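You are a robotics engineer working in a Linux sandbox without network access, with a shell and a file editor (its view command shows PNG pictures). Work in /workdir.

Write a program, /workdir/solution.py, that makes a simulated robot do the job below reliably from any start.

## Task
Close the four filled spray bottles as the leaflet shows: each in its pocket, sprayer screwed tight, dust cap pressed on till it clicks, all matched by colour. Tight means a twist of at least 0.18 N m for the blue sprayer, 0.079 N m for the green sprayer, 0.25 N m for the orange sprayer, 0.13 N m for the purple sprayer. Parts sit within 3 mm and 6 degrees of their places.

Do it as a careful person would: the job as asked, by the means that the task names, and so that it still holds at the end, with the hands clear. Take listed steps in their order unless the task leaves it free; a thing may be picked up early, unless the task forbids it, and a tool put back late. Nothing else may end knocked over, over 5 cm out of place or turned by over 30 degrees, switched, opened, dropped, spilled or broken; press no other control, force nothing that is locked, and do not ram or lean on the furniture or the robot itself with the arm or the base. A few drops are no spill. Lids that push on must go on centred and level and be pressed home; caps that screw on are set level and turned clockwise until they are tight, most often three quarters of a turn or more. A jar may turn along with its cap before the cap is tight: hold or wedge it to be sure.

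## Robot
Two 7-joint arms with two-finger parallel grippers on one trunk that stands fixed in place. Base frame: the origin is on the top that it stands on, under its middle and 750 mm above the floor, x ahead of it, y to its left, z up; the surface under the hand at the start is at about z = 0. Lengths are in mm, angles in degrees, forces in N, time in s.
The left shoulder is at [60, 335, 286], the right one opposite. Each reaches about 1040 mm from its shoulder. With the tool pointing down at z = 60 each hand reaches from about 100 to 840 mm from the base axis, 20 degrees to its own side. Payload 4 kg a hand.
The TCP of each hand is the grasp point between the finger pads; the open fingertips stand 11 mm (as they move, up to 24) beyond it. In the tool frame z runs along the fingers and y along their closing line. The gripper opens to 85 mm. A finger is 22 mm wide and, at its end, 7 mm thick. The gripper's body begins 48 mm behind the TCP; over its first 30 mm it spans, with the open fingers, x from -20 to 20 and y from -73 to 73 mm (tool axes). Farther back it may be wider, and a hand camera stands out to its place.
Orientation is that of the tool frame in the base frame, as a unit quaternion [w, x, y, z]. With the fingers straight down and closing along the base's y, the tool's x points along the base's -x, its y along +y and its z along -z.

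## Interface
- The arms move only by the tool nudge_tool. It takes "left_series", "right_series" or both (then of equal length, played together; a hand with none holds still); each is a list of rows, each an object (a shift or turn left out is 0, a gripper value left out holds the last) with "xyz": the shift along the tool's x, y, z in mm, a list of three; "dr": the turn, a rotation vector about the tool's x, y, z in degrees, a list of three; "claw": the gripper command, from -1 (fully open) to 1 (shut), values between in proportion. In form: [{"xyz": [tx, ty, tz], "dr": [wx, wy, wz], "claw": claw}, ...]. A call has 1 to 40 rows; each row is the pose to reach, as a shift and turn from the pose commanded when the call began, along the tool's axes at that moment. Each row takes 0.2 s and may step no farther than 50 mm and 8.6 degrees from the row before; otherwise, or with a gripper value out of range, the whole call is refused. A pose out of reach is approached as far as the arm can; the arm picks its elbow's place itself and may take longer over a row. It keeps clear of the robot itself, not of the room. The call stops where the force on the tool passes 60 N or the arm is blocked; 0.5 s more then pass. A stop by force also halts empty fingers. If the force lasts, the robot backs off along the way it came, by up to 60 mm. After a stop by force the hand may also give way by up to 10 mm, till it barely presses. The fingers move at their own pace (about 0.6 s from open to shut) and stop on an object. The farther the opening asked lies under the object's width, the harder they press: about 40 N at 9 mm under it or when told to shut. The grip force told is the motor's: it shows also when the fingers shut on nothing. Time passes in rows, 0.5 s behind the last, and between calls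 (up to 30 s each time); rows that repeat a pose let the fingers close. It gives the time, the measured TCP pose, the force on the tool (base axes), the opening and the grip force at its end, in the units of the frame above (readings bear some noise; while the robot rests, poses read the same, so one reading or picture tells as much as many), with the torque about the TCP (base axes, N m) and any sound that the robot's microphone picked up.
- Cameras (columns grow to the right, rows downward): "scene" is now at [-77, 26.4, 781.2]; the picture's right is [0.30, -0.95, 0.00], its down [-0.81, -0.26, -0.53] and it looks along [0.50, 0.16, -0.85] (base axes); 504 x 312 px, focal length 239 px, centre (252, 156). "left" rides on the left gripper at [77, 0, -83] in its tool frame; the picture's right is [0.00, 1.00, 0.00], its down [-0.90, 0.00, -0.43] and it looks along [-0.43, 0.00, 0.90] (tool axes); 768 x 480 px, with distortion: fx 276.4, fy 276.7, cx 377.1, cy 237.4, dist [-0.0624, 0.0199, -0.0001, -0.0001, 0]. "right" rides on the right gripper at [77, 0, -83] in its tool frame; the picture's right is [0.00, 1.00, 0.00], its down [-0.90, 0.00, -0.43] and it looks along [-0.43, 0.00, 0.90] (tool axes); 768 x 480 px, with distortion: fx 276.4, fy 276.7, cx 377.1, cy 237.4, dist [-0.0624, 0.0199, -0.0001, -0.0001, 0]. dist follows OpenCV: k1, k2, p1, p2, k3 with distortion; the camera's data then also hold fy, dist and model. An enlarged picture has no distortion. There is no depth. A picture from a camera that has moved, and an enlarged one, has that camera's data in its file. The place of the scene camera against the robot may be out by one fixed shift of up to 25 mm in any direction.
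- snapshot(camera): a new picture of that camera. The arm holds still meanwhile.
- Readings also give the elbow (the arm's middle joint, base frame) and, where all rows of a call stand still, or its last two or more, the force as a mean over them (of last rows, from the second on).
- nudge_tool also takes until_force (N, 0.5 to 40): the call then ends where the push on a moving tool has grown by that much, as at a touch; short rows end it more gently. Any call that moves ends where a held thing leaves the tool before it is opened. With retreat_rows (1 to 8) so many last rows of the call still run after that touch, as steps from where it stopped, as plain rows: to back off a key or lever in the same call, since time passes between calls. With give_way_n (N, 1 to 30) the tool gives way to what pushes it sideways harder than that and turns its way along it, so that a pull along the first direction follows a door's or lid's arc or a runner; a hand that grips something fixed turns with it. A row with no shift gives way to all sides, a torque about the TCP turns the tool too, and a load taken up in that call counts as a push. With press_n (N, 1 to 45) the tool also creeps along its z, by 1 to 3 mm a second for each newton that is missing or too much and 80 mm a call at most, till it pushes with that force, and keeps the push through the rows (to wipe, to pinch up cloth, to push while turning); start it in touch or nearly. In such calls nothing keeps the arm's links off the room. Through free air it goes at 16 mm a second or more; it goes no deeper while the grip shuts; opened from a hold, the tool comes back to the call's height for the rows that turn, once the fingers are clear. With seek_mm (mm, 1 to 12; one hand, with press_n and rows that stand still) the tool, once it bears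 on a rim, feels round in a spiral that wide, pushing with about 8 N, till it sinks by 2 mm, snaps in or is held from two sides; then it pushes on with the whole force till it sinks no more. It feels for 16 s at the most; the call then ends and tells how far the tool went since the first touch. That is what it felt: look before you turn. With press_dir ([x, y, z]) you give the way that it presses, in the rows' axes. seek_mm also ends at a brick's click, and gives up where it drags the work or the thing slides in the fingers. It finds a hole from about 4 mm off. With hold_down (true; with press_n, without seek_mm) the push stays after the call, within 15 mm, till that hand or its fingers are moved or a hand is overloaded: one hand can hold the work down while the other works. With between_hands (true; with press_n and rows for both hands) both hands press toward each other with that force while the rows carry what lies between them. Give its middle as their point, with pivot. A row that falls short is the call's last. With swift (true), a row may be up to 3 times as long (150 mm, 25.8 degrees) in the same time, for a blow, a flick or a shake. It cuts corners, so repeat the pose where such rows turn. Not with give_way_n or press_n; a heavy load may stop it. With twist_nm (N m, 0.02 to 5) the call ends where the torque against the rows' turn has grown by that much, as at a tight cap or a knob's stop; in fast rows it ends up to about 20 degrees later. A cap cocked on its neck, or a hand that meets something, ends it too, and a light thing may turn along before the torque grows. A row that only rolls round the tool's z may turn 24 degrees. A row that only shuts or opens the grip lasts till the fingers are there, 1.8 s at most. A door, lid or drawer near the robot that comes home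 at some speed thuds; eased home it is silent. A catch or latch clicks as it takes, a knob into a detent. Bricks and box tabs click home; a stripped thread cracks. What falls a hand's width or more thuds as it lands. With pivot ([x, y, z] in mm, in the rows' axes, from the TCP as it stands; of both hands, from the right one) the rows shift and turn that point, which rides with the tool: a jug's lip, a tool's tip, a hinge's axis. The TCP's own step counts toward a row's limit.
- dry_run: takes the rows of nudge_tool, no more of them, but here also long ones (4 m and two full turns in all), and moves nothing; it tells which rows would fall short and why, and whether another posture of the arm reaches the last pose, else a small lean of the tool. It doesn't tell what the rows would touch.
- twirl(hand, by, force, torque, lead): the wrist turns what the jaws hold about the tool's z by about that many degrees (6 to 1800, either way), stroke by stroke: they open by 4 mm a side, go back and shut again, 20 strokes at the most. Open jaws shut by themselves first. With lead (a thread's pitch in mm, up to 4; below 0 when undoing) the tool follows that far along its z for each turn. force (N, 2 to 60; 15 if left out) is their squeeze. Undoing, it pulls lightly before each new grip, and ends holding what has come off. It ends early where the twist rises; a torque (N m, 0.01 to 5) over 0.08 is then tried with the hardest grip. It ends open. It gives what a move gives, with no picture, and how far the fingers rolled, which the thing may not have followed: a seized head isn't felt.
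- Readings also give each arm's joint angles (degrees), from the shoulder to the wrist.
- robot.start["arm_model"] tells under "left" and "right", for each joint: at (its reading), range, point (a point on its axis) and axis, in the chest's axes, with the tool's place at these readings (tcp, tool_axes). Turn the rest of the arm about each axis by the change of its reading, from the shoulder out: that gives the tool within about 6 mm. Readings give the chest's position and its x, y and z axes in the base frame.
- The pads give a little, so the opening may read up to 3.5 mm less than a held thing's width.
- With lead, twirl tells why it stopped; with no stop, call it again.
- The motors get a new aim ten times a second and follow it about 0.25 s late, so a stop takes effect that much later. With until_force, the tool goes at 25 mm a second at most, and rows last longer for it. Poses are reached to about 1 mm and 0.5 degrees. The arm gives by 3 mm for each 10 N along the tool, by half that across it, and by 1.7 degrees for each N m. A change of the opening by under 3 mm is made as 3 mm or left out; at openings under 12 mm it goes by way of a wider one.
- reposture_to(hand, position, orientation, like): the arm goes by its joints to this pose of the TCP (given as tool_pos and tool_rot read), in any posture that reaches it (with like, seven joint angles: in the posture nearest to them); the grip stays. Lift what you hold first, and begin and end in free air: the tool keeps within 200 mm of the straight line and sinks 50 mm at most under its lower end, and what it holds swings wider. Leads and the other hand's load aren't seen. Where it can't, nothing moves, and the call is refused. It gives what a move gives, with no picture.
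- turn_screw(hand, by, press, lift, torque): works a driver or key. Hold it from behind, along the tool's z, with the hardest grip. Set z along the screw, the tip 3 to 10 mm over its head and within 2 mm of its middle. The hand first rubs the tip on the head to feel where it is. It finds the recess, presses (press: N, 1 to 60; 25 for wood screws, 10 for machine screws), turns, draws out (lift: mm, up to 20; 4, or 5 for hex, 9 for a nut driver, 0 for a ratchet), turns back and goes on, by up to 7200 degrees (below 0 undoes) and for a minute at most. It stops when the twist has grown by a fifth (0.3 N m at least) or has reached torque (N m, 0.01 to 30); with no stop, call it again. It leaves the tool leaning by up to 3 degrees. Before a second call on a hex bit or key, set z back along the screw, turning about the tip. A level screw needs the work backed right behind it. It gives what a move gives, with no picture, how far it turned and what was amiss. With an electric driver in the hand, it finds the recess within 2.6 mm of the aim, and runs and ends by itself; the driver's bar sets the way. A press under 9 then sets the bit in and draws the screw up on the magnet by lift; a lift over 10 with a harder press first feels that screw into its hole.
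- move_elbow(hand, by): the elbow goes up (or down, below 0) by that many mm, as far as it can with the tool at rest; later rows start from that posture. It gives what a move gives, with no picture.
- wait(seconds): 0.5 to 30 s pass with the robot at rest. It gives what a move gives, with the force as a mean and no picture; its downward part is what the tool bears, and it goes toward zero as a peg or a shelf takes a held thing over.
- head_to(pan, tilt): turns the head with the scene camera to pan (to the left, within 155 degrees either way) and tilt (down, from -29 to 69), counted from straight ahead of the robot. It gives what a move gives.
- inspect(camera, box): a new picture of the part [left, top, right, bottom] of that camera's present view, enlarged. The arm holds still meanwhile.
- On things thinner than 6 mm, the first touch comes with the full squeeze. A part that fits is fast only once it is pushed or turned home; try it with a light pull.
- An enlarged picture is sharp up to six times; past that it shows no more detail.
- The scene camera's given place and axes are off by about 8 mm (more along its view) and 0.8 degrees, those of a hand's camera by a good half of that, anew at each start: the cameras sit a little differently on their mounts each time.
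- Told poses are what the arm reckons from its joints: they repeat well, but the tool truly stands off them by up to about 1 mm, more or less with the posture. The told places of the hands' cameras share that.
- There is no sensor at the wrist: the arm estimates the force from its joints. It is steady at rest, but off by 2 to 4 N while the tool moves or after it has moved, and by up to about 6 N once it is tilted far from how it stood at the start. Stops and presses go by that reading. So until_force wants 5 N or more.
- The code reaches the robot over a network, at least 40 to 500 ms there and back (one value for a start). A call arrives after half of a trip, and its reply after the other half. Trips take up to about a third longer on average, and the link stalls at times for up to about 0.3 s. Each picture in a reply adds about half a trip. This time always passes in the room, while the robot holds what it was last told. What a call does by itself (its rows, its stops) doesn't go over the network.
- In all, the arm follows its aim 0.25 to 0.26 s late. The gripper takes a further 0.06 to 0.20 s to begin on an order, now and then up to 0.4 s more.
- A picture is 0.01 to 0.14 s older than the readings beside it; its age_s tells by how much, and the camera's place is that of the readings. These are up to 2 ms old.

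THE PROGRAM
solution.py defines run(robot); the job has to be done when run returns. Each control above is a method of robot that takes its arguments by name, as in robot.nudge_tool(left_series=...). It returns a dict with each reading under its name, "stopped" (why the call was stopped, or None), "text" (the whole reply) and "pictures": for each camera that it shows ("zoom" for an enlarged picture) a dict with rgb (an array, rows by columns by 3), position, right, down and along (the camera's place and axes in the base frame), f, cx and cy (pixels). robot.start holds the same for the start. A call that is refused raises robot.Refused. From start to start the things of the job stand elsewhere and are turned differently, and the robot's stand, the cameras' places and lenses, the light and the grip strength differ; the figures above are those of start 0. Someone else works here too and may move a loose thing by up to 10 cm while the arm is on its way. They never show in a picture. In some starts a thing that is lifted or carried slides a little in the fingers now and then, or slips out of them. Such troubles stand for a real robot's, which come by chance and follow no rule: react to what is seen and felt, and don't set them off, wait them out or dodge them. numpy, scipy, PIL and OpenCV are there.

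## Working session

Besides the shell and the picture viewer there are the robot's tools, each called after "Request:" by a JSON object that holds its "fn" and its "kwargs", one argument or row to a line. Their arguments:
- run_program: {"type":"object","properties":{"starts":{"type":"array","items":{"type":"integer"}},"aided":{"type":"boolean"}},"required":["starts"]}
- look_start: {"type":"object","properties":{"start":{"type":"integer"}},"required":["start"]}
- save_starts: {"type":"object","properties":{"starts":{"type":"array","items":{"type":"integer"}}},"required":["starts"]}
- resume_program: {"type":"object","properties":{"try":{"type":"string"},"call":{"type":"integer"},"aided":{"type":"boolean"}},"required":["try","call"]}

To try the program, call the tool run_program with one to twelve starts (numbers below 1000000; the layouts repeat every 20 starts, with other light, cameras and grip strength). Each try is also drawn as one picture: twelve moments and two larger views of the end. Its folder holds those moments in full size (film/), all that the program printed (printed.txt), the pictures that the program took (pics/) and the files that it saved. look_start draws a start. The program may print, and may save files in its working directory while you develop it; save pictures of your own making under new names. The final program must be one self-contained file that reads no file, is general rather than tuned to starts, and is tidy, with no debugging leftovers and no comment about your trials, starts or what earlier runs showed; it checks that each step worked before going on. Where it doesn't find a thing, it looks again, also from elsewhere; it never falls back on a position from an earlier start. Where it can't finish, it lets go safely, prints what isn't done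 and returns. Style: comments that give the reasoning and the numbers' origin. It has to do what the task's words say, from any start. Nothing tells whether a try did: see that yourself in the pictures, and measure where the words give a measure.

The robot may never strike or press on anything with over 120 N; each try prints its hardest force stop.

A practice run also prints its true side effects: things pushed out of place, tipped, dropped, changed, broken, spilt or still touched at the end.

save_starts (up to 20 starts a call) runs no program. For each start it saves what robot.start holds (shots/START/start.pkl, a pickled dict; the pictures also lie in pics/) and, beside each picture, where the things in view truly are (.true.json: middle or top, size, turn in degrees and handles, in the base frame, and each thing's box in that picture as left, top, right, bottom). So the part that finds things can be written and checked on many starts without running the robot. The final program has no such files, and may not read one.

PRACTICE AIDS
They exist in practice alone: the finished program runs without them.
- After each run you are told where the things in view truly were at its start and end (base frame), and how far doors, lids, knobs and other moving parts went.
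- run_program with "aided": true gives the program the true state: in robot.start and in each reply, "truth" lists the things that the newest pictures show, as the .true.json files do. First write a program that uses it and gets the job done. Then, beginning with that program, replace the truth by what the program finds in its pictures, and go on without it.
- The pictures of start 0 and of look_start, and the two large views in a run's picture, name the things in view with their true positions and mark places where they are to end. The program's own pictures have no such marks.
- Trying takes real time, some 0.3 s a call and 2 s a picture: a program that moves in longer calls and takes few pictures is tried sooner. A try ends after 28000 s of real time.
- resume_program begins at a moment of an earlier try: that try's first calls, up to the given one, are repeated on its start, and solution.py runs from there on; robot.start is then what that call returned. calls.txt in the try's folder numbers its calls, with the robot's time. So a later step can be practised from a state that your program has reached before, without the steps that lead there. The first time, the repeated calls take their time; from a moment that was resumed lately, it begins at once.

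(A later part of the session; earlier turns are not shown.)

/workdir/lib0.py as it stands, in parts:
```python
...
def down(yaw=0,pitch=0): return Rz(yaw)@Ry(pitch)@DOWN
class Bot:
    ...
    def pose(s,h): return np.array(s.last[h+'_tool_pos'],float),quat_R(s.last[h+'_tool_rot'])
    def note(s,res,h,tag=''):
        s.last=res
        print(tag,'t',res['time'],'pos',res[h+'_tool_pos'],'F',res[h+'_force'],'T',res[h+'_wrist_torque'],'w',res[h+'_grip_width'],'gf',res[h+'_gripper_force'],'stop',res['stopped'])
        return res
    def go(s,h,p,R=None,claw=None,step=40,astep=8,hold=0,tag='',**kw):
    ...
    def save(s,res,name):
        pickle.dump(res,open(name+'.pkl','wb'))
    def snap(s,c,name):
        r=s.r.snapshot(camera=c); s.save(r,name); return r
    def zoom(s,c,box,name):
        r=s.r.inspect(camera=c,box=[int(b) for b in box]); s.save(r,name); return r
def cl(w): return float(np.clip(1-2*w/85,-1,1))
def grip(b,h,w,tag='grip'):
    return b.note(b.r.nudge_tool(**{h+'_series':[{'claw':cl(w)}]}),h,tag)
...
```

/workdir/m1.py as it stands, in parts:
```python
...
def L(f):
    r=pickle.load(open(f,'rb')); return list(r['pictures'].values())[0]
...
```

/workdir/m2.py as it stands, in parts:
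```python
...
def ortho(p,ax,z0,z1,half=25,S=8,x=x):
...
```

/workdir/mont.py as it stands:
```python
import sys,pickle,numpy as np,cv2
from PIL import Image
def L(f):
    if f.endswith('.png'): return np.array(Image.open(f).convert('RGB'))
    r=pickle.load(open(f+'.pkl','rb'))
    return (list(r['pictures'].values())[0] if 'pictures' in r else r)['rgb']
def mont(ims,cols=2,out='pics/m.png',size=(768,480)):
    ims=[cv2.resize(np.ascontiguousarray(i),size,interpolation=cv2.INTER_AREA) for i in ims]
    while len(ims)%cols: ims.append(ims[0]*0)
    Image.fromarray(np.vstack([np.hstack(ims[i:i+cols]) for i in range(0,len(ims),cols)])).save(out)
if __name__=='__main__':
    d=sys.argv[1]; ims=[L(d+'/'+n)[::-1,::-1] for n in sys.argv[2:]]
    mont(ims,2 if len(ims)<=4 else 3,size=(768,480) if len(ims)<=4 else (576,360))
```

Request:
{"fn": "resume_program", "kwargs": {
  "try": "005_start0",
  "call": 31,
  "aided": true
}}

```text
start 0: the program ran to its end; ended at 116 s after 16 calls; force stops 0; side effects: none; picture: runs/006_start0/film.png
truly, at the start (base frame, mm): fresh cleaner bottle middle [300.0, 75.0, 48.0], turned 4.0 degrees; mint cleaner bottle middle [397.0, 81.0, 48.0], turned 44.0 degrees; orange cleaner bottle middle [303.0, 15.0, 48.0], turned 84.0 degrees; lavender cleaner bottle middle [401.0, 21.0, 48.0], turned 124.0 degrees; blue sprayer middle [308.0, 376.0, 57.0], turned -80.0 degrees; blue dust cap middle [250.0, 416.0, 96.0], turned 10.0 degrees; green sprayer middle [406.0, 393.0, 57.0], turned -80.0 degrees; green dust cap middle [299.0, 425.0, 96.0], turned 10.0 degrees; orange sprayer middle [259.0, 367.0, 57.0], turned -80.0 degrees; orange dust cap middle [348.0, 434.0, 96.0], turned 10.0 degrees; purple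 sprayer middle [357.0, 384.0, 57.0], turned -80.0 degrees; purple dust cap middle [397.0, 442.0, 96.0], turned 10.0 degrees; filled bottle tray middle [350.0, 48.0, 6.0], turned -86.0 degrees; green sprayer button middle [406.0, 393.0, 114.0], slid to -0.0 (shut 0.0, open 6.0); purple sprayer button middle [357.0, 384.0, 114.0], slid to -0.0 (shut 0.0, open 6.0); blue sprayer button middle [308.0, 376.0, 114.0], slid to -0.0 (shut 0.0, open 6.0)
truly, at the end (base frame, mm): fresh cleaner bottle middle [340.0, 257.0, 52.0], turned 87.0 degrees; mint cleaner bottle middle [397.0, 81.0, 48.0], turned 44.0 degrees; orange cleaner bottle middle [303.0, 15.0, 48.0], turned 84.0 degrees; lavender cleaner bottle middle [401.0, 21.0, 48.0], turned 124.0 degrees; blue sprayer middle [340.0, 257.0, 64.0], turned -80.0 degrees; blue dust cap middle [250.0, 416.0, 96.0], turned 10.0 degrees; green sprayer middle [406.0, 393.0, 57.0], turned -80.0 degrees; green dust cap middle [299.0, 425.0, 96.0], turned 10.0 degrees; orange sprayer middle [259.0, 367.0, 57.0], turned -80.0 degrees; orange dust cap middle [348.0, 434.0, 96.0], turned 10.0 degrees; purple sprayer middle [357.0, 384.0, 57.0], turned -80.0 degrees; purple dust cap middle [397.0, 442.0, 96.0], turned 10.0 degrees; blue sprayer button middle [340.0, 257.0, 121.0], slid to -0.0 (shut 0.0, open 6.0); capping block middle [302.0, 220.0, 15.0], turned -90.0 degrees; purple sprayer button middle [357.0, 384.0, 114.0], slid to -0.0 (shut 0.0, open 6.0); orange sprayer button middle [259.0, 367.0, 114.0], slid to -0.0 (shut 0.0, open 6.0)
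truly, parts that move: green sprayer button slides from 0 (shut) to 6 (open) mm: -0 at the start, -0 to -0 on the way, -0 at the end; purple sprayer button slides from 0 (shut) to 6 (open) mm: -0 at the start, -0 to -0 on the way, -0 at the end; blue sprayer button slides from 0 (shut) to 6 (open) mm: -0 at the start, -0 to -0 on the way, -0 at the end; orange sprayer button slides from 0 (shut) to 6 (open) mm: -0 at the start, -0 to -0 on the way, -0 at the end
ose now lies on the row's line, as far along as the tool got"]
   TRUE {'name': 'fresh cleaner bottle', 'centre': [339.0, 257.0, 52.0], 'yaw': 44.0, 'tilt': 0, 'foot_top_z': [8.0, 97.0]}
   TRUE {'name': 'blue sprayer', 'centre': [339.0, 257.0, 64.0], 'yaw': -80.0, 'tilt': 0, 'foot_top_z': [17.0, 112.0]}
   TRUE {'name': 'blue sprayer button', 'centre': [339.0, 258.0, 121.0], 'now': -0.0}
twirl t 67.0 pos [339.1, 257.2, 115.2] F [2.7, 0.3, -0.1] T [0.02, 0.53, 0.14] w 32.6 gf 0.0 stop None
   TXT ['fingers rolled: 180.0', 'strokes: 2']
[-8.2, 18.9, -27.5, 130.2, 15.3, 33.8, 49.3]
   TRUE {'name': 'fresh cleaner bottle', 'centre': [339.0, 258.0, 52.0], 'yaw': -126.0, 'tilt': 0, 'foot_top_z': [8.0, 97.0]}
   TRUE {'name': 'blue sprayer', 'centre': [339.0, 258.0, 64.0], 'yaw': 100.0, 'tilt': 0, 'foot_top_z': [17.0, 111.0]}
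   TRUE {'name': 'blue sprayer button', 'centre': [339.0, 258.0, 121.0], 'now': -0.0}
twirl t 77.3 pos [338.9, 257.6, 115.1] F [1.1, -0.3, -1.1] T [0.27, 0.19, 0.26] w 32.6 gf 0.1 stop None
   TXT ['fingers rolled: 180.0', 'strokes: 2']
[-38.8, 54.3, -89.9, 129.5, 61.1, 68.1, 174.9]
   TRUE {'name': 'fresh cleaner bottle', 'centre': [339.0, 257.0, 52.0], 'yaw': 65.0, 'tilt': 0, 'foot_top_z': [8.0, 97.0]}
   TRUE {'name': 'blue sprayer', 'centre': [339.0, 257.0, 64.0], 'yaw': -80.0, 'tilt': 0, 'foot_top_z': [17.0, 111.0]}
   TRUE {'name': 'blue sprayer button', 'centre': [339.0, 257.0, 121.0], 'now': -0.0}
twirl t 96.1 pos [339.6, 256.6, 114.8] F [0.8, 2.4, 0.9] T [-0.25, 0.15, 0.0] w 32.6 gf 0.1 stop None
   TXT ['fingers rolled: 180.0', 'strokes: 2']
[-38.5, 53.6, -89.2, 129.4, 61.0, 67.2, 175.5]
   TRUE {'name': 'fresh cleaner bottle', 'centre': [339.0, 258.0, 52.0], 'yaw': -104.0, 'tilt': 0, 'foot_top_z': [8.0, 97.0]}
   TRUE {'name': 'blue sprayer', 'centre': [339.0, 258.0, 64.0], 'yaw': 100.0, 'tilt': 0, 'foot_top_z': [17.0, 111.0]}
   TRUE {'name': 'blue sprayer button', 'centre': [339.0, 258.0, 121.0], 'now': -0.0}
twirl t 115.2 pos [339.8, 257.8, 114.9] F [-1.7, 1.0, 0.8] T [-0.04, -0.3, 0.21] w 32.6 gf 0.0 stop None
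   TXT ['fingers rolled: 180.0', 'strokes: 2']
[-38.6, 53.8, -89.4, 129.6, 61.4, 67.6, 174.8]
   TRUE {'name': 'fresh cleaner bottle', 'centre': [340.0, 257.0, 52.0], 'yaw': 87.0, 'tilt': 0, 'foot_top_z': [8.0, 97.0]}
   TRUE {'name': 'blue sprayer', 'centre': [340.0, 257.0, 64.0], 'yaw': -80.0, 'tilt': 0, 'foot_top_z': [17.0, 111.0]}
   TRUE {'name': 'blue sprayer button', 'centre': [340.0, 257.0, 121.0], 'now': -0.0}
```

```bash
cd /workdir; head -12 runs/006_start0/printed.txt | cut -c1-250; cat > m3.py <<'E'
from m2 import *
import sys
ims=[ortho(L(f'runs/{sys.argv[1]}/{n}.pkl'),[339.5,258.4],55,145,S=7) for n in sys.argv[2:]]
Image.fromarray(np.hstack(ims)).save('pics/m.png')
E
python3 m3.py 006_start0 c0 c1 c2 d3
```

```text
 t 47.5 pos [338.5, 265.7, 205.0] F [1.4, 1.3, -0.6] T [0.05, 0.11, 0.19] w 22.1 gf 35.6 stop None
 t 49.7 pos [338.9, 264.7, 174.8] F [1.0, 0.8, 2.3] T [0.0, 0.04, 0.26] w 22.1 gf 35.8 stop None
 t 52.6 pos [339.4, 258.5, 145.0] F [0.2, 0.0, -0.3] T [0.1, 0.03, 0.08] w 22.1 gf 35.6 stop None
   TRUE {'name': 'fresh cleaner bottle', 'centre': [339.0, 258.0, 52.0], 'yaw': 44.0, 'tilt': 0, 'foot_top_z': [8.0, 97.0]}
   TRUE {'name': 'blue sprayer', 'centre': [340.0, 258.0, 94.0], 'yaw': -80.0, 'tilt': 0, 'foot_top_z': [46.0, 141.0]}
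   TRUE {'name': 'blue sprayer button', 'centre': [340.0, 258.0, 150.0], 'now': -0.0}
 t 57.4 pos [339.0, 258.5, 115.7] F [-0.2, -1.7, 1.1] T [0.41, -0.07, 0.16] w 22.1 gf 35.8 stop stopped in row 18 (left hand): the force on the tool changed by as much as was asked; the commanded pose now lies on the row's line, as far along as the t
   TXT ["left joints allow a turn about the tool's z of: [360.0, -150.0]", "stopped in row 18 (left hand): the force on the tool changed by as much as was asked; the commanded pose now lies on the row's line, as far along as the tool got"]
   TRUE {'name': 'fresh cleaner bottle', 'centre': [339.0, 257.0, 52.0], 'yaw': 44.0, 'tilt': 0, 'foot_top_z': [8.0, 97.0]}
   TRUE {'name': 'blue sprayer', 'centre': [339.0, 257.0, 64.0], 'yaw': -80.0, 'tilt': 0, 'foot_top_z': [17.0, 112.0]}
   TRUE {'name': 'blue sprayer button', 'centre': [339.0, 258.0, 121.0], 'now': -0.0}
twirl t 67.0 pos [339.1, 257.2, 115.2] F [2.7, 0.3, -0.1] T [0.02, 0.53, 0.14] w 32.6 gf 0.0 stop None
elev 12.0 u [ 0.7  -0.71] dist 249.0
elev 12.0 u [ 0.7  -0.71] dist 249.0
elev 12.0 u [ 0.7  -0.71] dist 249.0
elev 12.0 u [ 0.7  -0.71] dist 249.0
```

View /workdir/pics/m.png

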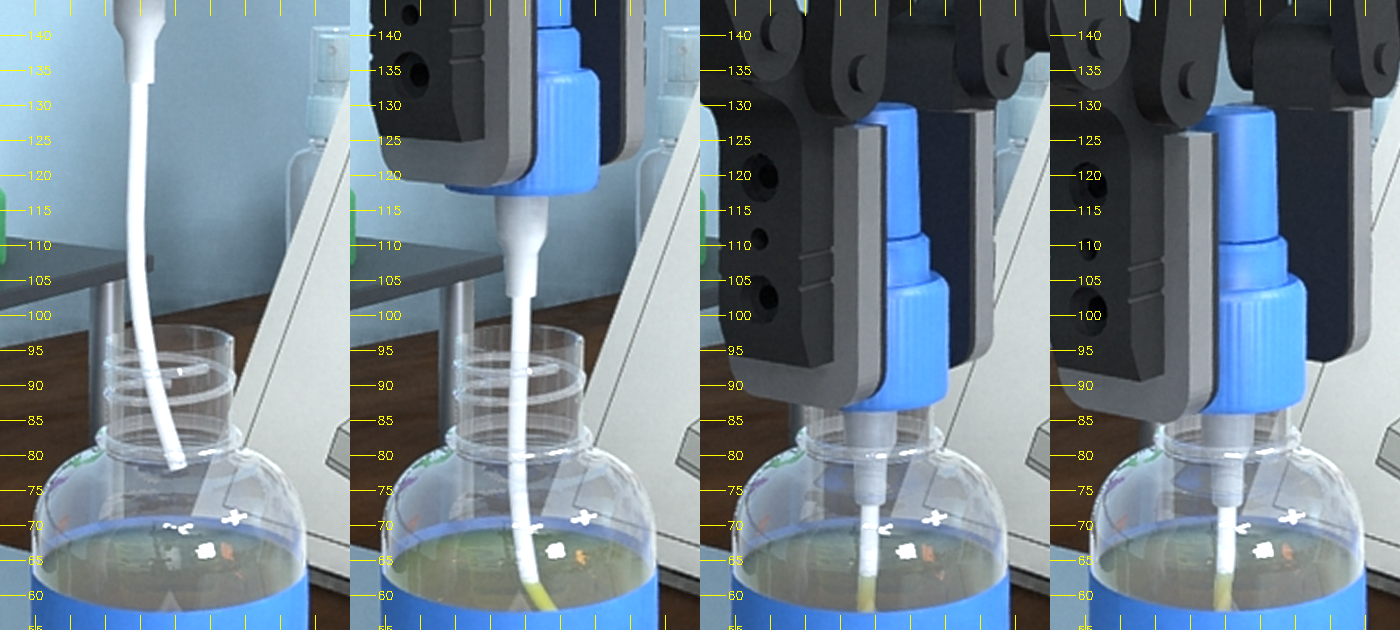

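```bash
cd /workdir; sed -n 30,42p runs/006_start0/calls.txt; cat >> lib0.py <<'E'
def say(r):
    print('   TXT',[l for l in r['text'].split('\n') if not l.startswith(('left_','right_','chest','head','time','left joints','right joints'))])
def yaws(res,bottle,col):
    T={t['name']:t for t in res.get('truth',[])}
    f=lambda n:(T[n].get('yaw'),T[n]['centre'],T[n].get('tilt')) if n in T else None
    a,c=f(bottle+' cleaner bottle'),f(col+' sprayer')
    print('   YAW bottle',a,'sprayer',c,'rel',None if not(a and c) else (a[0]-c[0])%360,'block',f('capping block'))
E
cat lib0.py > solution.py; cat >> solution.py <<'E'
def run(robot):
    b=Bot(robot); h='left'
    b.last=robot.wait(seconds=0.5); print(b.last['left_joint angles'])
    grip(b,h,0)
    for k in range(10):
        rows=[{'dr':[0,0,10*i]} for i in range(1,10)]+[{'dr':[0,0,90]}]*2
        r=b.note(robot.nudge_tool(left_series=rows,press_n=30,twist_nm=0.6),h,'turn'); say(r); print(r['left_joint angles'])
        r=b.zoom('right',[330,130,530,280],'d%d'%k);yaws(r,'fresh','blue')
        grip(b,h,32)
        p,R=b.pose(h)
        z=115.7-0.75*(k+1)
        b.go(h,[339.2,258,z],down(-80),hold=1)
        grip(b,h,0)
E
```

```text
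30 44.4 s snapshot
31 44.7 s inspect
32 46.2 s wait
33 47.5 s nudge_tool
34 49.7 s nudge_tool
35 50.0 s inspect
36 52.6 s nudge_tool
37 52.9 s inspect
38 57.4 s nudge_tool
39 57.7 s inspect
40 67.0 s twirl
41 67.3 s inspect
42 77.3 s twirl
```

Request:
{"fn": "resume_program", "kwargs": {
  "try": "006_start0",
  "call": 39,
  "aided": true
}}

```text
start 0: the program ran to its end; ended at 172 s after 52 calls; force stops 0; side effects: batch blue is still touched; picture: runs/007_start0/film.png
truly, at the start (base frame, mm): fresh cleaner bottle middle [300.0, 75.0, 48.0], turned 4.0 degrees; mint cleaner bottle middle [397.0, 81.0, 48.0], turned 44.0 degrees; orange cleaner bottle middle [303.0, 15.0, 48.0], turned 84.0 degrees; lavender cleaner bottle middle [401.0, 21.0, 48.0], turned 124.0 degrees; blue sprayer middle [308.0, 376.0, 57.0], turned -80.0 degrees; blue dust cap middle [250.0, 416.0, 96.0], turned 10.0 degrees; green sprayer middle [406.0, 393.0, 57.0], turned -80.0 degrees; green dust cap middle [299.0, 425.0, 96.0], turned 10.0 degrees; orange sprayer middle [259.0, 367.0, 57.0], turned -80.0 degrees; orange dust cap middle [348.0, 434.0, 96.0], turned 10.0 degrees; purple sprayer middle [357.0, 384.0, 57.0], turned -80.0 degrees; purple dust cap middle [397.0, 442.0, 96.0], turned 10.0 degrees; filled bottle tray middle [350.0, 48.0, 6.0], turned -86.0 degrees; green sprayer button middle [406.0, 393.0, 114.0], slid to -0.0 (shut 0.0, open 6.0); purple sprayer button middle [357.0, 384.0, 114.0], slid to -0.0 (shut 0.0, open 6.0); blue sprayer button middle [308.0, 376.0, 114.0], slid to -0.0 (shut 0.0, open 6.0)
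truly, at the end (base frame, mm): fresh cleaner bottle middle [338.0, 259.0, 53.0], turned -101.0 degrees; mint cleaner bottle middle [397.0, 81.0, 48.0], turned 44.0 degrees; orange cleaner bottle middle [303.0, 15.0, 48.0], turned 84.0 degrees; lavender cleaner bottle middle [401.0, 21.0, 48.0], turned 124.0 degrees; blue sprayer middle [338.0, 259.0, 61.0], turned 57.0 degrees; blue dust cap middle [250.0, 416.0, 96.0], turned 10.0 degrees; green sprayer middle [406.0, 393.0, 57.0], turned -80.0 degrees; green dust cap middle [299.0, 425.0, 96.0], turned 10.0 degrees; orange sprayer middle [259.0, 367.0, 57.0], turned -80.0 degrees; orange dust cap middle [348.0, 434.0, 96.0], turned 10.0 degrees; purple sprayer middle [357.0, 384.0, 57.0], turned -80.0 degrees; purple dust cap middle [397.0, 442.0, 96.0], turned 10.0 degrees; blue sprayer button middle [337.0, 259.0, 117.0], slid to -0.0 (shut 0.0, open 6.0); capping block middle [302.0, 220.0, 15.0], turned -90.0 degrees; purple sprayer button middle [357.0, 384.0, 114.0], slid to -0.0 (shut 0.0, open 6.0); orange sprayer button middle [259.0, 367.0, 114.0], slid to -0.0 (shut 0.0, open 6.0)
truly, parts that move: green sprayer button slides from 0 (shut) to 6 (open) mm: -0 at the start, -0 to -0 on the way, -0 at the end; purple sprayer button slides from 0 (shut) to 6 (open) mm: -0 at the start, -0 to -0 on the way, -0 at the end; blue sprayer button slides from 0 (shut) to 6 (open) mm: -0 at the start, -0 to -0 on the way, -0 at the end; orange sprayer button slides from 0 (shut) to 6 (open) mm: -0 at the start, -0 to -0 on the way, -0 at the end
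8.7, -7.3, 131.5, 4.6, 30.3, -29.2]
   YAW bottle (-39.0, [342.0, 259.0, 53.0], 5) sprayer (125.0, [343.0, 259.0, 61.0], 5) rel 196.0 block (-90.0, [302.0, 220.0, 15.0], 0)
grip t 137.2 pos [339.0, 258.0, 103.5] F [0.3, 1.8, 0.6] T [-0.09, -0.06, 0.19] w 31.6 gf 0.1 stop None
 t 140.6 pos [337.4, 259.2, 99.1] F [1.9, 1.0, 2.4] T [-0.11, 0.1, 0.13] w 32.6 gf 4.4 stop None
grip t 141.8 pos [339.6, 258.2, 103.6] F [3.0, -1.6, 11.7] T [-0.11, -0.08, 0.08] w 21.8 gf 37.5 stop None
turn t 144.8 pos [339.1, 257.9, 103.6] F [0.7, 2.7, 1.6] T [-0.24, 0.12, 0.22] w 21.8 gf 38.4 stop stopped in row 5 (left hand): the torque grew by the amount asked; the commanded pose is now the measured one
   TXT ['stopped in row 5 (left hand): the torque grew by the amount asked; the commanded pose is now the measured one']
[19.7, 18.2, 6.5, 131.9, -3.7, 30.2, -65.1]
   YAW bottle (-51.0, [340.0, 260.0, 53.0], 4) sprayer (109.0, [341.0, 260.0, 61.0], 4) rel 200.0 block (-90.0, [302.0, 220.0, 15.0], 0)
grip t 146.3 pos [339.1, 257.9, 103.6] F [0.6, 2.7, -0.4] T [-0.24, 0.15, 0.21] w 32.3 gf 0.1 stop None
 t 148.5 pos [339.2, 257.9, 109.4] F [0.1, 0.2, -0.4] T [0.21, 0.0, 0.25] w 32.3 gf 0.0 stop None
grip t 149.7 pos [339.2, 258.0, 109.5] F [0.2, 0.2, -0.3] T [0.19, 0.01, 0.25] w 21.8 gf 39.2 stop None
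turn t 153.7 pos [340.9, 257.9, 108.7] F [-2.7, 5.4, 28.9] T [-0.1, 0.15, 0.17] w 21.8 gf 40.3 stop None
   TXT []
[9.0, 17.8, -6.3, 131.2, 3.7, 30.9, -28.8]
   YAW bottle (-136.0, [340.0, 258.0, 52.0], 0) sprayer (23.0, [340.0, 258.0, 60.0], 0) rel 201.0 block (-90.0, [302.0, 220.0, 15.0], 0)
grip t 156.2 pos [340.7, 257.8, 108.9] F [0.0, 2.8, 0.1] T [-0.31, 0.01, 0.22] w 32.3 gf 0.1 stop None
 t 159.6 pos [338.0, 258.3, 97.9] F [1.8, 2.3, 2.6] T [-0.24, 0.09, 0.25] w 32.6 gf 2.2 stop None
grip t 161.0 pos [339.8, 257.7, 102.3] F [0.8, 1.5, 10.7] T [-0.23, 0.0, 0.03] w 21.8 gf 40.1 stop None
turn t 165.0 pos [340.5, 257.7, 102.2] F [-2.8, 0.4, 29.4] T [0.13, 0.11, 0.18] w 21.8 gf 39.6 stop None
   TXT []
[8.7, 18.8, -6.6, 131.7, 4.1, 29.6, -28.4]
   YAW bottle (175.0, [340.0, 258.0, 52.0], 0) sprayer (-26.0, [340.0, 258.0, 60.0], 0) rel 201.0 block (-90.0, [302.0, 220.0, 15.0], 0)
grip t 167.2 pos [340.4, 257.7, 102.4] F [-0.6, 0.9, -0.8] T [0.05, -0.2, 0.06] w 32.3 gf 0.1 stop None
 t 171.0 pos [338.2, 258.2, 97.4] F [0.4, -0.8, 5.7] T [-0.07, 0.0, 0.15] w 33.3 gf 17.5 stop None
grip t 172.1 pos [338.0, 258.3, 97.5] F [0.9, -0.1, 5.3] T [0.03, -0.31, 0.16] w 33.3 gf 38.0 stop None
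```

```bash
cd /workdir; cut -c1-230 runs/007_start0/printed.txt | grep -v '^grip'
```

```text
[24.6, 16.3, 12.8, 131.3, -6.8, 33.0, -106.5]
turn t 63.5 pos [341.7, 257.6, 114.2] F [-4.6, 0.3, 30.8] T [-0.07, -0.04, 0.15] w 22.1 gf 35.7 stop None
   TXT []
[4.8, 17.3, -11.4, 130.6, 6.4, 32.2, -31.0]
   YAW bottle (43.0, [341.0, 257.0, 52.0], 1) sprayer (-170.0, [341.0, 258.0, 63.0], 1) rel 213.0 block (-90.0, [302.0, 220.0, 15.0], 0)
 t 69.3 pos [336.5, 258.9, 102.6] F [0.7, 0.9, -0.1] T [0.02, 0.17, 0.16] w 32.0 gf 0.1 stop None
turn t 75.1 pos [340.9, 257.5, 102.2] F [3.3, -0.4, 29.5] T [-0.21, 0.08, 0.3] w 21.8 gf 39.6 stop None
   TXT []
[4.9, 19.2, -11.4, 131.5, 7.3, 29.8, -32.1]
   YAW bottle (-1.0, [339.0, 257.0, 52.0], 0) sprayer (101.0, [339.0, 257.0, 63.0], 0) rel 258.0 block (-90.0, [302.0, 220.0, 15.0], 0)
 t 80.7 pos [335.5, 259.4, 102.2] F [0.3, 2.5, 0.1] T [-0.16, 0.03, 0.13] w 32.0 gf 0.1 stop None
turn t 87.1 pos [341.7, 257.4, 102.2] F [2.3, -0.2, 30.0] T [0.13, 0.04, 0.17] w 21.8 gf 39.5 stop None
   TXT []
[5.7, 19.0, -10.4, 131.6, 6.8, 29.4, -31.6]
   YAW bottle (32.0, [339.0, 257.0, 52.0], 1) sprayer (81.0, [339.0, 257.0, 62.0], 1) rel 311.0 block (-90.0, [302.0, 220.0, 15.0], 0)
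 t 92.5 pos [334.0, 259.1, 103.0] F [0.9, 0.0, 5.3] T [-0.18, -0.32, 0.24] w 32.3 gf 0.7 stop None
turn t 98.3 pos [337.0, 258.2, 103.1] F [-1.9, -0.3, 29.0] T [-0.02, -0.52, 0.28] w 21.1 gf 39.6 stop None
   TXT []
[6.4, 18.4, -9.5, 132.5, 5.9, 29.0, -30.9]
   YAW bottle (21.0, [341.0, 259.0, 53.0], 3) sprayer (-2.0, [341.0, 259.0, 62.0], 3) rel 23.0 block (-90.0, [302.0, 220.0, 15.0], 0)
 t 103.7 pos [336.9, 258.4, 102.7] F [1.5, 0.1, 3.5] T [-0.31, -0.26, 0.02] w 32.3 gf 1.5 stop None
turn t 110.0 pos [337.9, 257.6, 103.3] F [-2.9, -0.3, 28.8] T [-0.11, -0.42, 0.16] w 21.8 gf 39.5 stop None
   TXT []
[7.3, 18.6, -8.6, 131.8, 5.5, 29.9, -30.0]
   YAW bottle (6.0, [342.0, 259.0, 53.0], 5) sprayer (-81.0, [343.0, 259.0, 62.0], 5) rel 87.0 block (-90.0, [302.0, 220.0, 15.0], 0)
 t 115.7 pos [338.9, 258.5, 102.0] F [0.7, -1.1, 5.5] T [-0.2, -0.27, 0.14] w 32.0 gf 0.7 stop None
turn t 122.9 pos [339.6, 258.1, 103.4] F [-2.3, -1.8, 31.7] T [0.04, -0.09, 0.11] w 21.1 gf 39.8 stop None
   TXT []
[7.7, 18.9, -7.9, 131.2, 4.8, 30.6, -29.5]
   YAW bottle (-18.0, [342.0, 259.0, 53.0], 5) sprayer (-158.0, [343.0, 259.0, 62.0], 5) rel 140.0 block (-90.0, [302.0, 220.0, 15.0], 0)
 t 128.6 pos [337.6, 259.0, 101.8] F [4.2, 0.0, 4.0] T [-0.27, 0.28, 0.21] w 32.3 gf 0.5 stop None
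turn t 134.6 pos [339.0, 258.0, 103.2] F [-2.3, -1.8, 28.8] T [-0.12, -0.31, 0.32] w 21.8 gf 39.4 stop None
   TXT []
[8.3, 18.7, -7.3, 131.5, 4.6, 30.3, -29.2]
   YAW bottle (-39.0, [342.0, 259.0, 53.0], 5) sprayer (125.0, [343.0, 259.0, 61.0], 5) rel 196.0 block (-90.0, [302.0, 220.0, 15.0], 0)
 t 140.6 pos [337.4, 259.2, 99.1] F [1.9, 1.0, 2.4] T [-0.11, 0.1, 0.13] w 32.6 gf 4.4 stop None
turn t 144.8 pos [339.1, 257.9, 103.6] F [0.7, 2.7, 1.6] T [-0.24, 0.12, 0.22] w 21.8 gf 38.4 stop stopped in row 5 (left hand): the torque grew by the amount asked; the commanded pose is now the measured one
   TXT ['stopped in row 5 (left hand): the torque grew by the amount asked; the commanded pose is now the measured one']
[19.7, 18.2, 6.5, 131.9, -3.7, 30.2, -65.1]
   YAW bottle (-51.0, [340.0, 260.0, 53.0], 4) sprayer (109.0, [341.0, 260.0, 61.0], 4) rel 200.0 block (-90.0, [302.0, 220.0, 15.0], 0)
 t 148.5 pos [339.2, 257.9, 109.4] F [0.1, 0.2, -0.4] T [0.21, 0.0, 0.25] w 32.3 gf 0.0 stop None
turn t 153.7 pos [340.9, 257.9, 108.7] F [-2.7, 5.4, 28.9] T [-0.1, 0.15, 0.17] w 21.8 gf 40.3 stop None
   TXT []
[9.0, 17.8, -6.3, 131.2, 3.7, 30.9, -28.8]
   YAW bottle (-136.0, [340.0, 258.0, 52.0], 0) sprayer (23.0, [340.0, 258.0, 60.0], 0) rel 201.0 block (-90.0, [302.0, 220.0, 15.0], 0)
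 t 159.6 pos [338.0, 258.3, 97.9] F [1.8, 2.3, 2.6] T [-0.24, 0.09, 0.25] w 32.6 gf 2.2 stop None
turn t 165.0 pos [340.5, 257.7, 102.2] F [-2.8, 0.4, 29.4] T [0.13, 0.11, 0.18] w 21.8 gf 39.6 stop None
   TXT []
[8.7, 18.8, -6.6, 131.7, 4.1, 29.6, -28.4]
   YAW bottle (175.0, [340.0, 258.0, 52.0], 0) sprayer (-26.0, [340.0, 258.0, 60.0], 0) rel 201.0 block (-90.0, [302.0, 220.0, 15.0], 0)
 t 171.0 pos [338.2, 258.2, 97.4] F [0.4, -0.8, 5.7] T [-0.07, 0.0, 0.15] w 33.3 gf 17.5 stop None
```

```bash
cd /workdir; cat lib0.py > solution.py; cat >> solution.py <<'E'
def run(robot):
    b=Bot(robot); h='left'
    b.last=robot.wait(seconds=0.5)
    # free-air twist test with the right hand
    b.go('right',[260,60,200],down(-40,0),hold=2)
    for tw in (0.02,0.05,0.1):
      for st in (4,12):
        for sg in (1,-1):
            rows=[{'dr':[0,0,sg*st*i]} for i in range(1,48//st+1)]
            r=robot.nudge_tool(right_series=rows,twist_nm=tw); print('free',tw,st,sg,r['right_wrist_torque'],r['stopped'])
    b.last=r
    R=down(-90,65)   # camera above, pointing to +y
    a=R[:,2]; print(R.round(2))
    P=np.array([339.2,258.0,58.])-a*10
    b.go('right',P-a*70+[0,0,60],R,claw=cl(60),hold=2)
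    b.go('right',P-a*70,R,hold=2)
    b.go('right',P,R,step=10,hold=3)
    b.go('right',P,R,step=10,hold=3)
    grip(b,'right',0)
    r=b.snap('right','a'); yaws(r,'fresh','blue')
    b.zoom('scene',[180,90,300,200],'b')
E
```

```text
(no output)
```

Request:
{"fn": "resume_program", "kwargs": {
  "try": "006_start0",
  "call": 39,
  "aided": true
}}

```text
start 0: the program ran to its end; ended at 97 s after 21 calls; force stops 0; side effects: spray bottle cover is still touched; batch blue is still touched; batch blue sprayer is still touched; picture: runs/008_start0/film.png
truly, at the start (base frame, mm): fresh cleaner bottle middle [300.0, 75.0, 48.0], turned 4.0 degrees; mint cleaner bottle middle [397.0, 81.0, 48.0], turned 44.0 degrees; orange cleaner bottle middle [303.0, 15.0, 48.0], turned 84.0 degrees; lavender cleaner bottle middle [401.0, 21.0, 48.0], turned 124.0 degrees; blue sprayer middle [308.0, 376.0, 57.0], turned -80.0 degrees; blue dust cap middle [250.0, 416.0, 96.0], turned 10.0 degrees; green sprayer middle [406.0, 393.0, 57.0], turned -80.0 degrees; green dust cap middle [299.0, 425.0, 96.0], turned 10.0 degrees; orange sprayer middle [259.0, 367.0, 57.0], turned -80.0 degrees; orange dust cap middle [348.0, 434.0, 96.0], turned 10.0 degrees; purple sprayer middle [357.0, 384.0, 57.0], turned -80.0 degrees; purple dust cap middle [397.0, 442.0, 96.0], turned 10.0 degrees; filled bottle tray middle [350.0, 48.0, 6.0], turned -86.0 degrees; green sprayer button middle [406.0, 393.0, 114.0], slid to -0.0 (shut 0.0, open 6.0); purple sprayer button middle [357.0, 384.0, 114.0], slid to -0.0 (shut 0.0, open 6.0); blue sprayer button middle [308.0, 376.0, 114.0], slid to -0.0 (shut 0.0, open 6.0)
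truly, at the end (base frame, mm): fresh cleaner bottle middle [339.0, 258.0, 52.0], turned 45.0 degrees; mint cleaner bottle middle [397.0, 81.0, 48.0], turned 44.0 degrees; orange cleaner bottle middle [303.0, 15.0, 48.0], turned 84.0 degrees; lavender cleaner bottle middle [401.0, 21.0, 48.0], turned 124.0 degrees; blue sprayer middle [339.0, 258.0, 64.0], turned -80.0 degrees; blue dust cap middle [250.0, 416.0, 96.0], turned 10.0 degrees; green sprayer middle [406.0, 393.0, 57.0], turned -80.0 degrees; green dust cap middle [299.0, 425.0, 96.0], turned 10.0 degrees; orange sprayer middle [259.0, 367.0, 57.0], turned -80.0 degrees; orange dust cap middle [348.0, 434.0, 96.0], turned 10.0 degrees; purple sprayer middle [357.0, 384.0, 57.0], turned -80.0 degrees; purple dust cap middle [397.0, 442.0, 96.0], turned 10.0 degrees; blue sprayer button middle [339.0, 258.0, 121.0], slid to -0.0 (shut 0.0, open 6.0); capping block middle [302.0, 220.0, 15.0], turned -90.0 degrees; purple sprayer button middle [357.0, 384.0, 114.0], slid to -0.0 (shut 0.0, open 6.0); orange sprayer button middle [259.0, 367.0, 114.0], slid to -0.0 (shut 0.0, open 6.0)
truly, parts that move: green sprayer button slides from 0 (shut) to 6 (open) mm: -0 at the start, -0 to -0 on the way, -0 at the end; purple sprayer button slides from 0 (shut) to 6 (open) mm: -0 at the start, -0 to -0 on the way, -0 at the end; blue sprayer button slides from 0 (shut) to 6 (open) mm: -0 at the start, -0 to -0 on the way, -0 at the end; orange sprayer button slides from 0 (shut) to 6 (open) mm: -0 at the start, -0 to -0 on the way, -0 at the end
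 t 62.6 pos [260.1, 60.5, 199.7] F [1.0, -0.2, -0.2] T [-0.09, 0.22, 0.11] w 85.3 gf 0.1 stop None
free 0.02 4 1 [0.14, -0.09, -0.01] stopped in row 5 (right hand): the torque grew by the amount asked; the commanded pose is now the measured one
free 0.02 4 -1 [0.3, 0.09, 0.19] stopped in row 8 (right hand): the torque grew by the amount asked; the commanded pose is now the measured one
free 0.02 12 1 [0.27, 0.44, 0.06] None
free 0.02 12 -1 [0.23, -0.03, -0.09] stopped in row 2 (right hand): the torque grew by the amount asked; the commanded pose is now the measured one
free 0.05 4 1 [0.06, 0.17, 0.18] stopped in row 3 (right hand): the torque grew by the amount asked; the commanded pose is now the measured one
free 0.05 4 -1 [0.44, -0.01, -0.24] stopped in row 2 (right hand): the torque grew by the amount asked; the commanded pose is now the measured one
free 0.05 12 1 [0.17, 0.19, -0.11] stopped in row 2 (right hand): the torque grew by the amount asked; the commanded pose is now the measured one
free 0.05 12 -1 [0.19, 0.25, 0.09] None
free 0.1 4 1 [0.21, 0.4, -0.05] None
free 0.1 4 -1 [0.19, 0.17, -0.03] None
free 0.1 12 1 [0.3, 0.35, 0.11] stopped in row 2 (right hand): the torque grew by the amount asked; the commanded pose is now the measured one
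free 0.1 12 -1 [0.23, 0.19, -0.06] stopped in row 4 (right hand): the torque grew by the amount asked; the commanded pose is now the measured one
[[-0.    1.   -0.  ]
 [ 0.42  0.    0.91]
 [ 0.91  0.   -0.42]]
 t 88.5 pos [339.7, 184.9, 152.1] F [-1.0, -0.4, 1.8] T [-0.19, -0.03, -0.18] w 59.8 gf 0.0 stop None
 t 90.0 pos [338.7, 185.7, 90.9] F [-2.3, -3.1, -0.1] T [0.37, -0.2, -0.42] w 59.8 gf 0.0 stop None
 t 92.8 pos [339.7, 248.6, 63.0] F [-3.1, -1.3, 1.6] T [0.0, -0.43, -0.49] w 59.8 gf 0.1 stop None
 t 94.4 pos [339.8, 248.7, 61.8] F [-1.7, -1.1, 0.7] T [0.08, -0.11, -0.12] w 59.8 gf 0.0 stop None
grip t 96.2 pos [339.6, 248.4, 62.1] F [-0.7, 0.7, 1.9] T [-0.05, -0.15, -0.22] w 37.7 gf 39.4 stop None
   YAW bottle (45.0, [339.0, 258.0, 52.0], 0) sprayer (-80.0, [339.0, 258.0, 64.0], 0) rel 125.0 block (-90.0, [302.0, 220.0, 15.0], 0)
```

```bash
cd /workdir; cut -c1-200 runs/008_start0/printed.txt; python3 mont.py runs/008_start0 a b; tail -2 runs/008_start0/calls.txt
```

```text
 t 62.6 pos [260.1, 60.5, 199.7] F [1.0, -0.2, -0.2] T [-0.09, 0.22, 0.11] w 85.3 gf 0.1 stop None
free 0.02 4 1 [0.14, -0.09, -0.01] stopped in row 5 (right hand): the torque grew by the amount asked; the commanded pose is now the measured one
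free 0.02 4 -1 [0.3, 0.09, 0.19] stopped in row 8 (right hand): the torque grew by the amount asked; the commanded pose is now the measured one
free 0.02 12 1 [0.27, 0.44, 0.06] None
free 0.02 12 -1 [0.23, -0.03, -0.09] stopped in row 2 (right hand): the torque grew by the amount asked; the commanded pose is now the measured one
free 0.05 4 1 [0.06, 0.17, 0.18] stopped in row 3 (right hand): the torque grew by the amount asked; the commanded pose is now the measured one
free 0.05 4 -1 [0.44, -0.01, -0.24] stopped in row 2 (right hand): the torque grew by the amount asked; the commanded pose is now the measured one
free 0.05 12 1 [0.17, 0.19, -0.11] stopped in row 2 (right hand): the torque grew by the amount asked; the commanded pose is now the measured one
free 0.05 12 -1 [0.19, 0.25, 0.09] None
free 0.1 4 1 [0.21, 0.4, -0.05] None
free 0.1 4 -1 [0.19, 0.17, -0.03] None
free 0.1 12 1 [0.3, 0.35, 0.11] stopped in row 2 (right hand): the torque grew by the amount asked; the commanded pose is now the measured one
free 0.1 12 -1 [0.23, 0.19, -0.06] stopped in row 4 (right hand): the torque grew by the amount asked; the commanded pose is now the measured one
[[-0.    1.   -0.  ]
 [ 0.42  0.    0.91]
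 [ 0.91  0.   -0.42]]
 t 88.5 pos [339.7, 184.9, 152.1] F [-1.0, -0.4, 1.8] T [-0.19, -0.03, -0.18] w 59.8 gf 0.0 stop None
 t 90.0 pos [338.7, 185.7, 90.9] F [-2.3, -3.1, -0.1] T [0.37, -0.2, -0.42] w 59.8 gf 0.0 stop None
 t 92.8 pos [339.7, 248.6, 63.0] F [-3.1, -1.3, 1.6] T [0.0, -0.43, -0.49] w 59.8 gf 0.1 stop None
 t 94.4 pos [339.8, 248.7, 61.8] F [-1.7, -1.1, 0.7] T [0.08, -0.11, -0.12] w 59.8 gf 0.0 stop None
grip t 96.2 pos [339.6, 248.4, 62.1] F [-0.7, 0.7, 1.9] T [-0.05, -0.15, -0.22] w 37.7 gf 39.4 stop None
   YAW bottle (45.0, [339.0, 258.0, 52.0], 0) sprayer (-80.0, [339.0, 258.0, 64.0], 0) rel 125.0 block (-90.0, [302.0, 220.0, 15.0], 0)
59 96.5 s snapshot
60 96.9 s inspect
```

View /workdir/pics/m.png

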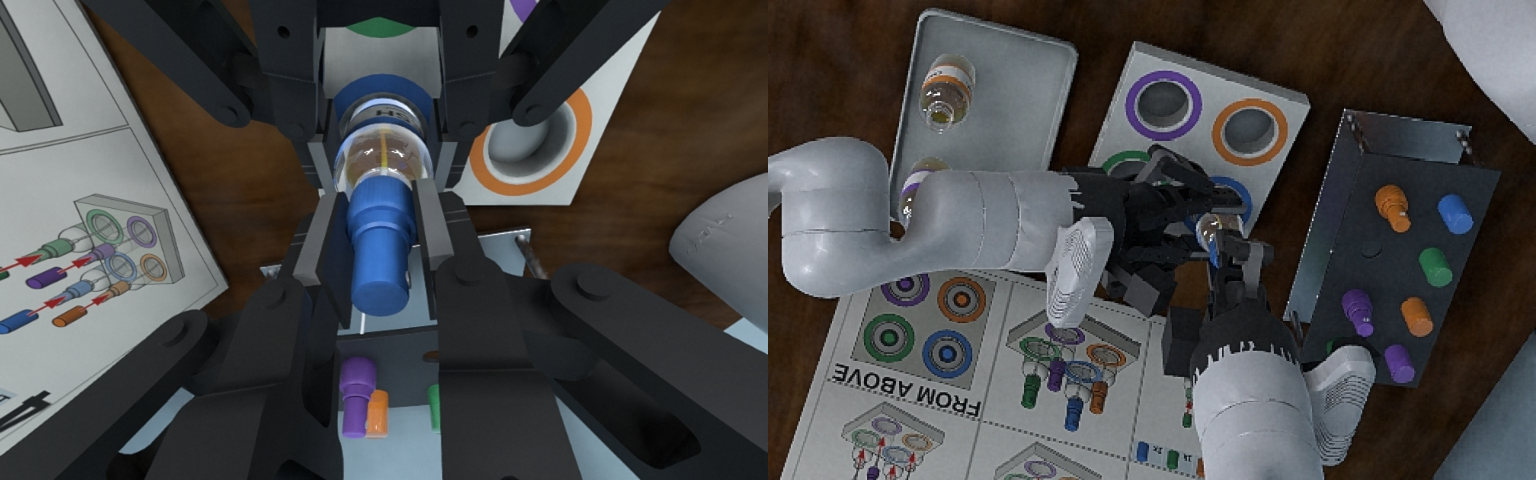

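```bash
cd /workdir; cat lib0.py > solution.py; cat >> solution.py <<'E'
def run(robot):
    b=Bot(robot); h='left'
    b.last=robot.wait(seconds=0.5)
    b.go('right',[230,60,220],down(-60,0),hold=2)
    R=down(-120,76)   # camera above, pointing to +y
    a=R[:,2]; print(R.round(2))
    P=np.array([339.2,258.0,56.])-a*10
    b.go('right',P-a*70+[0,0,90],R,claw=cl(60),hold=2)
    print(b.last['right_elbow'],b.last['right_joint angles'])
    b.go('right',P-a*70,R,hold=2)
    b.go('right',P,R,step=10,hold=3)
    b.go('right',P,R,step=10,hold=3)
    grip(b,'right',0)
    print(b.last['right_elbow'],b.last['right_joint angles'])
    r=b.snap('right','a'); yaws(r,'fresh','blue')
    b.zoom('scene',[180,90,300,200],'b')
    grip(b,h,32)
    b.go(h,[339.2,258,113],down(-100),hold=2)
    for k in range(16):
        r=b.note(robot.wait(seconds=0.5),'right','  gauge open')
        grip(b,h,0)
        t0=b.last['right_wrist_torque'][2]; l0=b.last['left_wrist_torque'][2]
        rows=[{'dr':[0,0,5*i],'xyz':[0,0,5*i/120]} for i in range(1,9)]
        r=b.note(robot.nudge_tool(left_series=rows),h,'turn'); say(r)
        print('   gauge',round(r['right_wrist_torque'][2]-t0,2),'own',round(r['left_wrist_torque'][2]-l0,2))
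        r=b.snap('right','d%d'%k);yaws(r,'fresh','blue')
        r=grip(b,h,32)
        b.note(robot.nudge_tool(left_series=[{'dr':[0,0,-20]},{'dr':[0,0,-40]},{'dr':[0,0,-40]}]),h,'back')
E
```

```text
(no output)
```

Request:
{"fn": "resume_program", "kwargs": {
  "try": "006_start0",
  "call": 39,
  "aided": true
}}

```text
start 0: the program ran to its end; ended at 209 s after 107 calls; force stops 0; side effects: capping block is still touched; batch blue is still touched; picture: runs/009_start0/film.png
truly, at the start (base frame, mm): fresh cleaner bottle middle [300.0, 75.0, 48.0], turned 4.0 degrees; mint cleaner bottle middle [397.0, 81.0, 48.0], turned 44.0 degrees; orange cleaner bottle middle [303.0, 15.0, 48.0], turned 84.0 degrees; lavender cleaner bottle middle [401.0, 21.0, 48.0], turned 124.0 degrees; blue sprayer middle [308.0, 376.0, 57.0], turned -80.0 degrees; blue dust cap middle [250.0, 416.0, 96.0], turned 10.0 degrees; green sprayer middle [406.0, 393.0, 57.0], turned -80.0 degrees; green dust cap middle [299.0, 425.0, 96.0], turned 10.0 degrees; orange sprayer middle [259.0, 367.0, 57.0], turned -80.0 degrees; orange dust cap middle [348.0, 434.0, 96.0], turned 10.0 degrees; purple sprayer middle [357.0, 384.0, 57.0], turned -80.0 degrees; purple dust cap middle [397.0, 442.0, 96.0], turned 10.0 degrees; filled bottle tray middle [350.0, 48.0, 6.0], turned -86.0 degrees; green sprayer button middle [406.0, 393.0, 114.0], slid to -0.0 (shut 0.0, open 6.0); purple sprayer button middle [357.0, 384.0, 114.0], slid to -0.0 (shut 0.0, open 6.0); blue sprayer button middle [308.0, 376.0, 114.0], slid to -0.0 (shut 0.0, open 6.0)
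truly, at the end (base frame, mm): fresh cleaner bottle middle [340.0, 258.0, 52.0], turned 45.0 degrees; mint cleaner bottle middle [397.0, 81.0, 48.0], turned 44.0 degrees; orange cleaner bottle middle [303.0, 15.0, 48.0], turned 84.0 degrees; lavender cleaner bottle middle [401.0, 21.0, 48.0], turned 124.0 degrees; blue sprayer middle [340.0, 258.0, 60.0], turned -169.0 degrees; blue dust cap middle [250.0, 416.0, 96.0], turned 10.0 degrees; green sprayer middle [406.0, 393.0, 57.0], turned -80.0 degrees; green dust cap middle [299.0, 425.0, 96.0], turned 10.0 degrees; orange sprayer middle [259.0, 367.0, 57.0], turned -80.0 degrees; orange dust cap middle [348.0, 434.0, 96.0], turned 10.0 degrees; purple sprayer middle [357.0, 384.0, 57.0], turned -80.0 degrees; purple dust cap middle [397.0, 442.0, 96.0], turned 10.0 degrees; blue sprayer button middle [340.0, 259.0, 117.0], slid to -0.0 (shut 0.0, open 6.0); capping block middle [302.0, 220.0, 15.0], turned -90.0 degrees; purple sprayer button middle [357.0, 384.0, 114.0], slid to -0.0 (shut 0.0, open 6.0); orange sprayer button middle [259.0, 367.0, 114.0], slid to -0.0 (shut 0.0, open 6.0)
truly, parts that move: green sprayer button slides from 0 (shut) to 6 (open) mm: -0 at the start, -0 to -0 on the way, -0 at the end; purple sprayer button slides from 0 (shut) to 6 (open) mm: -0 at the start, -0 to -0 on the way, -0 at the end; blue sprayer button slides from 0 (shut) to 6 (open) mm: -0 at the start, -0 to -0 on the way, -0 at the end; orange sprayer button slides from 0 (shut) to 6 (open) mm: -0 at the start, -0 to -0 on the way, -0 at the end
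 22.1 gf 40.1 stop None
   TXT []
   gauge -0.11 own 0.26
   YAW bottle (45.0, [340.0, 258.0, 52.0], 0) sprayer (-169.0, [340.0, 258.0, 60.0], 0) rel 214.0 block (-90.0, [302.0, 220.0, 15.0], 0)
grip t 182.5 pos [339.6, 258.4, 109.2] F [1.6, 1.1, -0.6] T [0.02, 0.17, 0.06] w 32.0 gf 0.1 stop None
back t 184.1 pos [339.6, 258.4, 109.3] F [-0.2, 2.7, -1.4] T [-0.35, -0.09, 0.0] w 32.0 gf 0.1 stop None
  gauge open t 185.5 pos [334.9, 250.4, 60.8] F [0.0, -0.1, 10.1] T [-0.69, 0.35, -0.06] w 37.7 gf 40.6 stop None
grip t 186.9 pos [339.5, 258.3, 109.4] F [0.2, 2.6, -1.3] T [-0.31, -0.01, 0.06] w 21.8 gf 40.1 stop None
turn t 189.3 pos [341.0, 259.2, 109.5] F [3.2, 2.0, 0.3] T [-0.15, -0.05, 0.55] w 22.1 gf 40.1 stop None
   TXT []
   gauge -0.25 own 0.49
   YAW bottle (45.0, [340.0, 258.0, 53.0], 0) sprayer (-169.0, [340.0, 258.0, 61.0], 0) rel 214.0 block (-90.0, [302.0, 220.0, 15.0], 0)
grip t 190.8 pos [339.6, 258.6, 108.5] F [0.3, 1.3, 0.4] T [-0.2, 0.16, 0.27] w 32.0 gf 0.1 stop None
back t 192.5 pos [339.4, 258.2, 109.0] F [0.6, 1.1, -2.4] T [0.03, 0.09, 0.11] w 32.0 gf 0.0 stop None
  gauge open t 193.7 pos [336.2, 250.3, 60.8] F [3.5, 4.3, 10.4] T [-0.8, 0.53, -0.03] w 37.7 gf 39.5 stop None
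grip t 194.8 pos [339.2, 258.4, 108.9] F [-1.6, 0.0, 1.3] T [0.0, -0.22, 0.17] w 21.8 gf 39.9 stop None
turn t 197.3 pos [340.1, 257.9, 108.7] F [1.3, 2.0, 0.4] T [-0.15, -0.05, 0.57] w 22.1 gf 39.5 stop None
   TXT []
   gauge -0.03 own 0.4
   YAW bottle (45.0, [340.0, 258.0, 52.0], 0) sprayer (-170.0, [340.0, 258.0, 60.0], 0) rel 215.0 block (-90.0, [302.0, 220.0, 15.0], 0)
grip t 198.8 pos [339.6, 257.8, 108.5] F [-0.2, 2.0, 0.0] T [0.0, 0.06, 0.06] w 32.0 gf 0.0 stop None
back t 200.5 pos [339.3, 258.3, 108.7] F [0.3, 0.2, -0.1] T [0.06, 0.1, 0.05] w 32.0 gf 0.1 stop None
  gauge open t 201.8 pos [335.0, 250.1, 61.1] F [0.2, -2.8, 11.5] T [-1.03, 0.56, 0.06] w 37.7 gf 39.4 stop None
grip t 203.1 pos [339.3, 258.1, 108.8] F [1.4, 0.3, -0.1] T [0.09, 0.09, 0.05] w 21.8 gf 39.7 stop None
turn t 205.5 pos [339.6, 258.1, 108.7] F [2.4, 1.3, -0.3] T [-0.04, 0.0, 0.63] w 22.1 gf 39.7 stop None
   TXT []
   gauge -0.77 own 0.58
   YAW bottle (45.0, [340.0, 258.0, 52.0], 0) sprayer (-170.0, [340.0, 258.0, 60.0], 0) rel 215.0 block (-90.0, [302.0, 220.0, 15.0], 0)
grip t 207.2 pos [339.6, 258.1, 108.7] F [1.3, 1.6, -1.3] T [-0.08, 0.23, 0.12] w 32.0 gf 0.0 stop None
back t 209.0 pos [339.3, 258.2, 108.6] F [-0.1, 1.2, -0.3] T [-0.07, -0.1, 0.23] w 32.0 gf 0.1 stop None
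```

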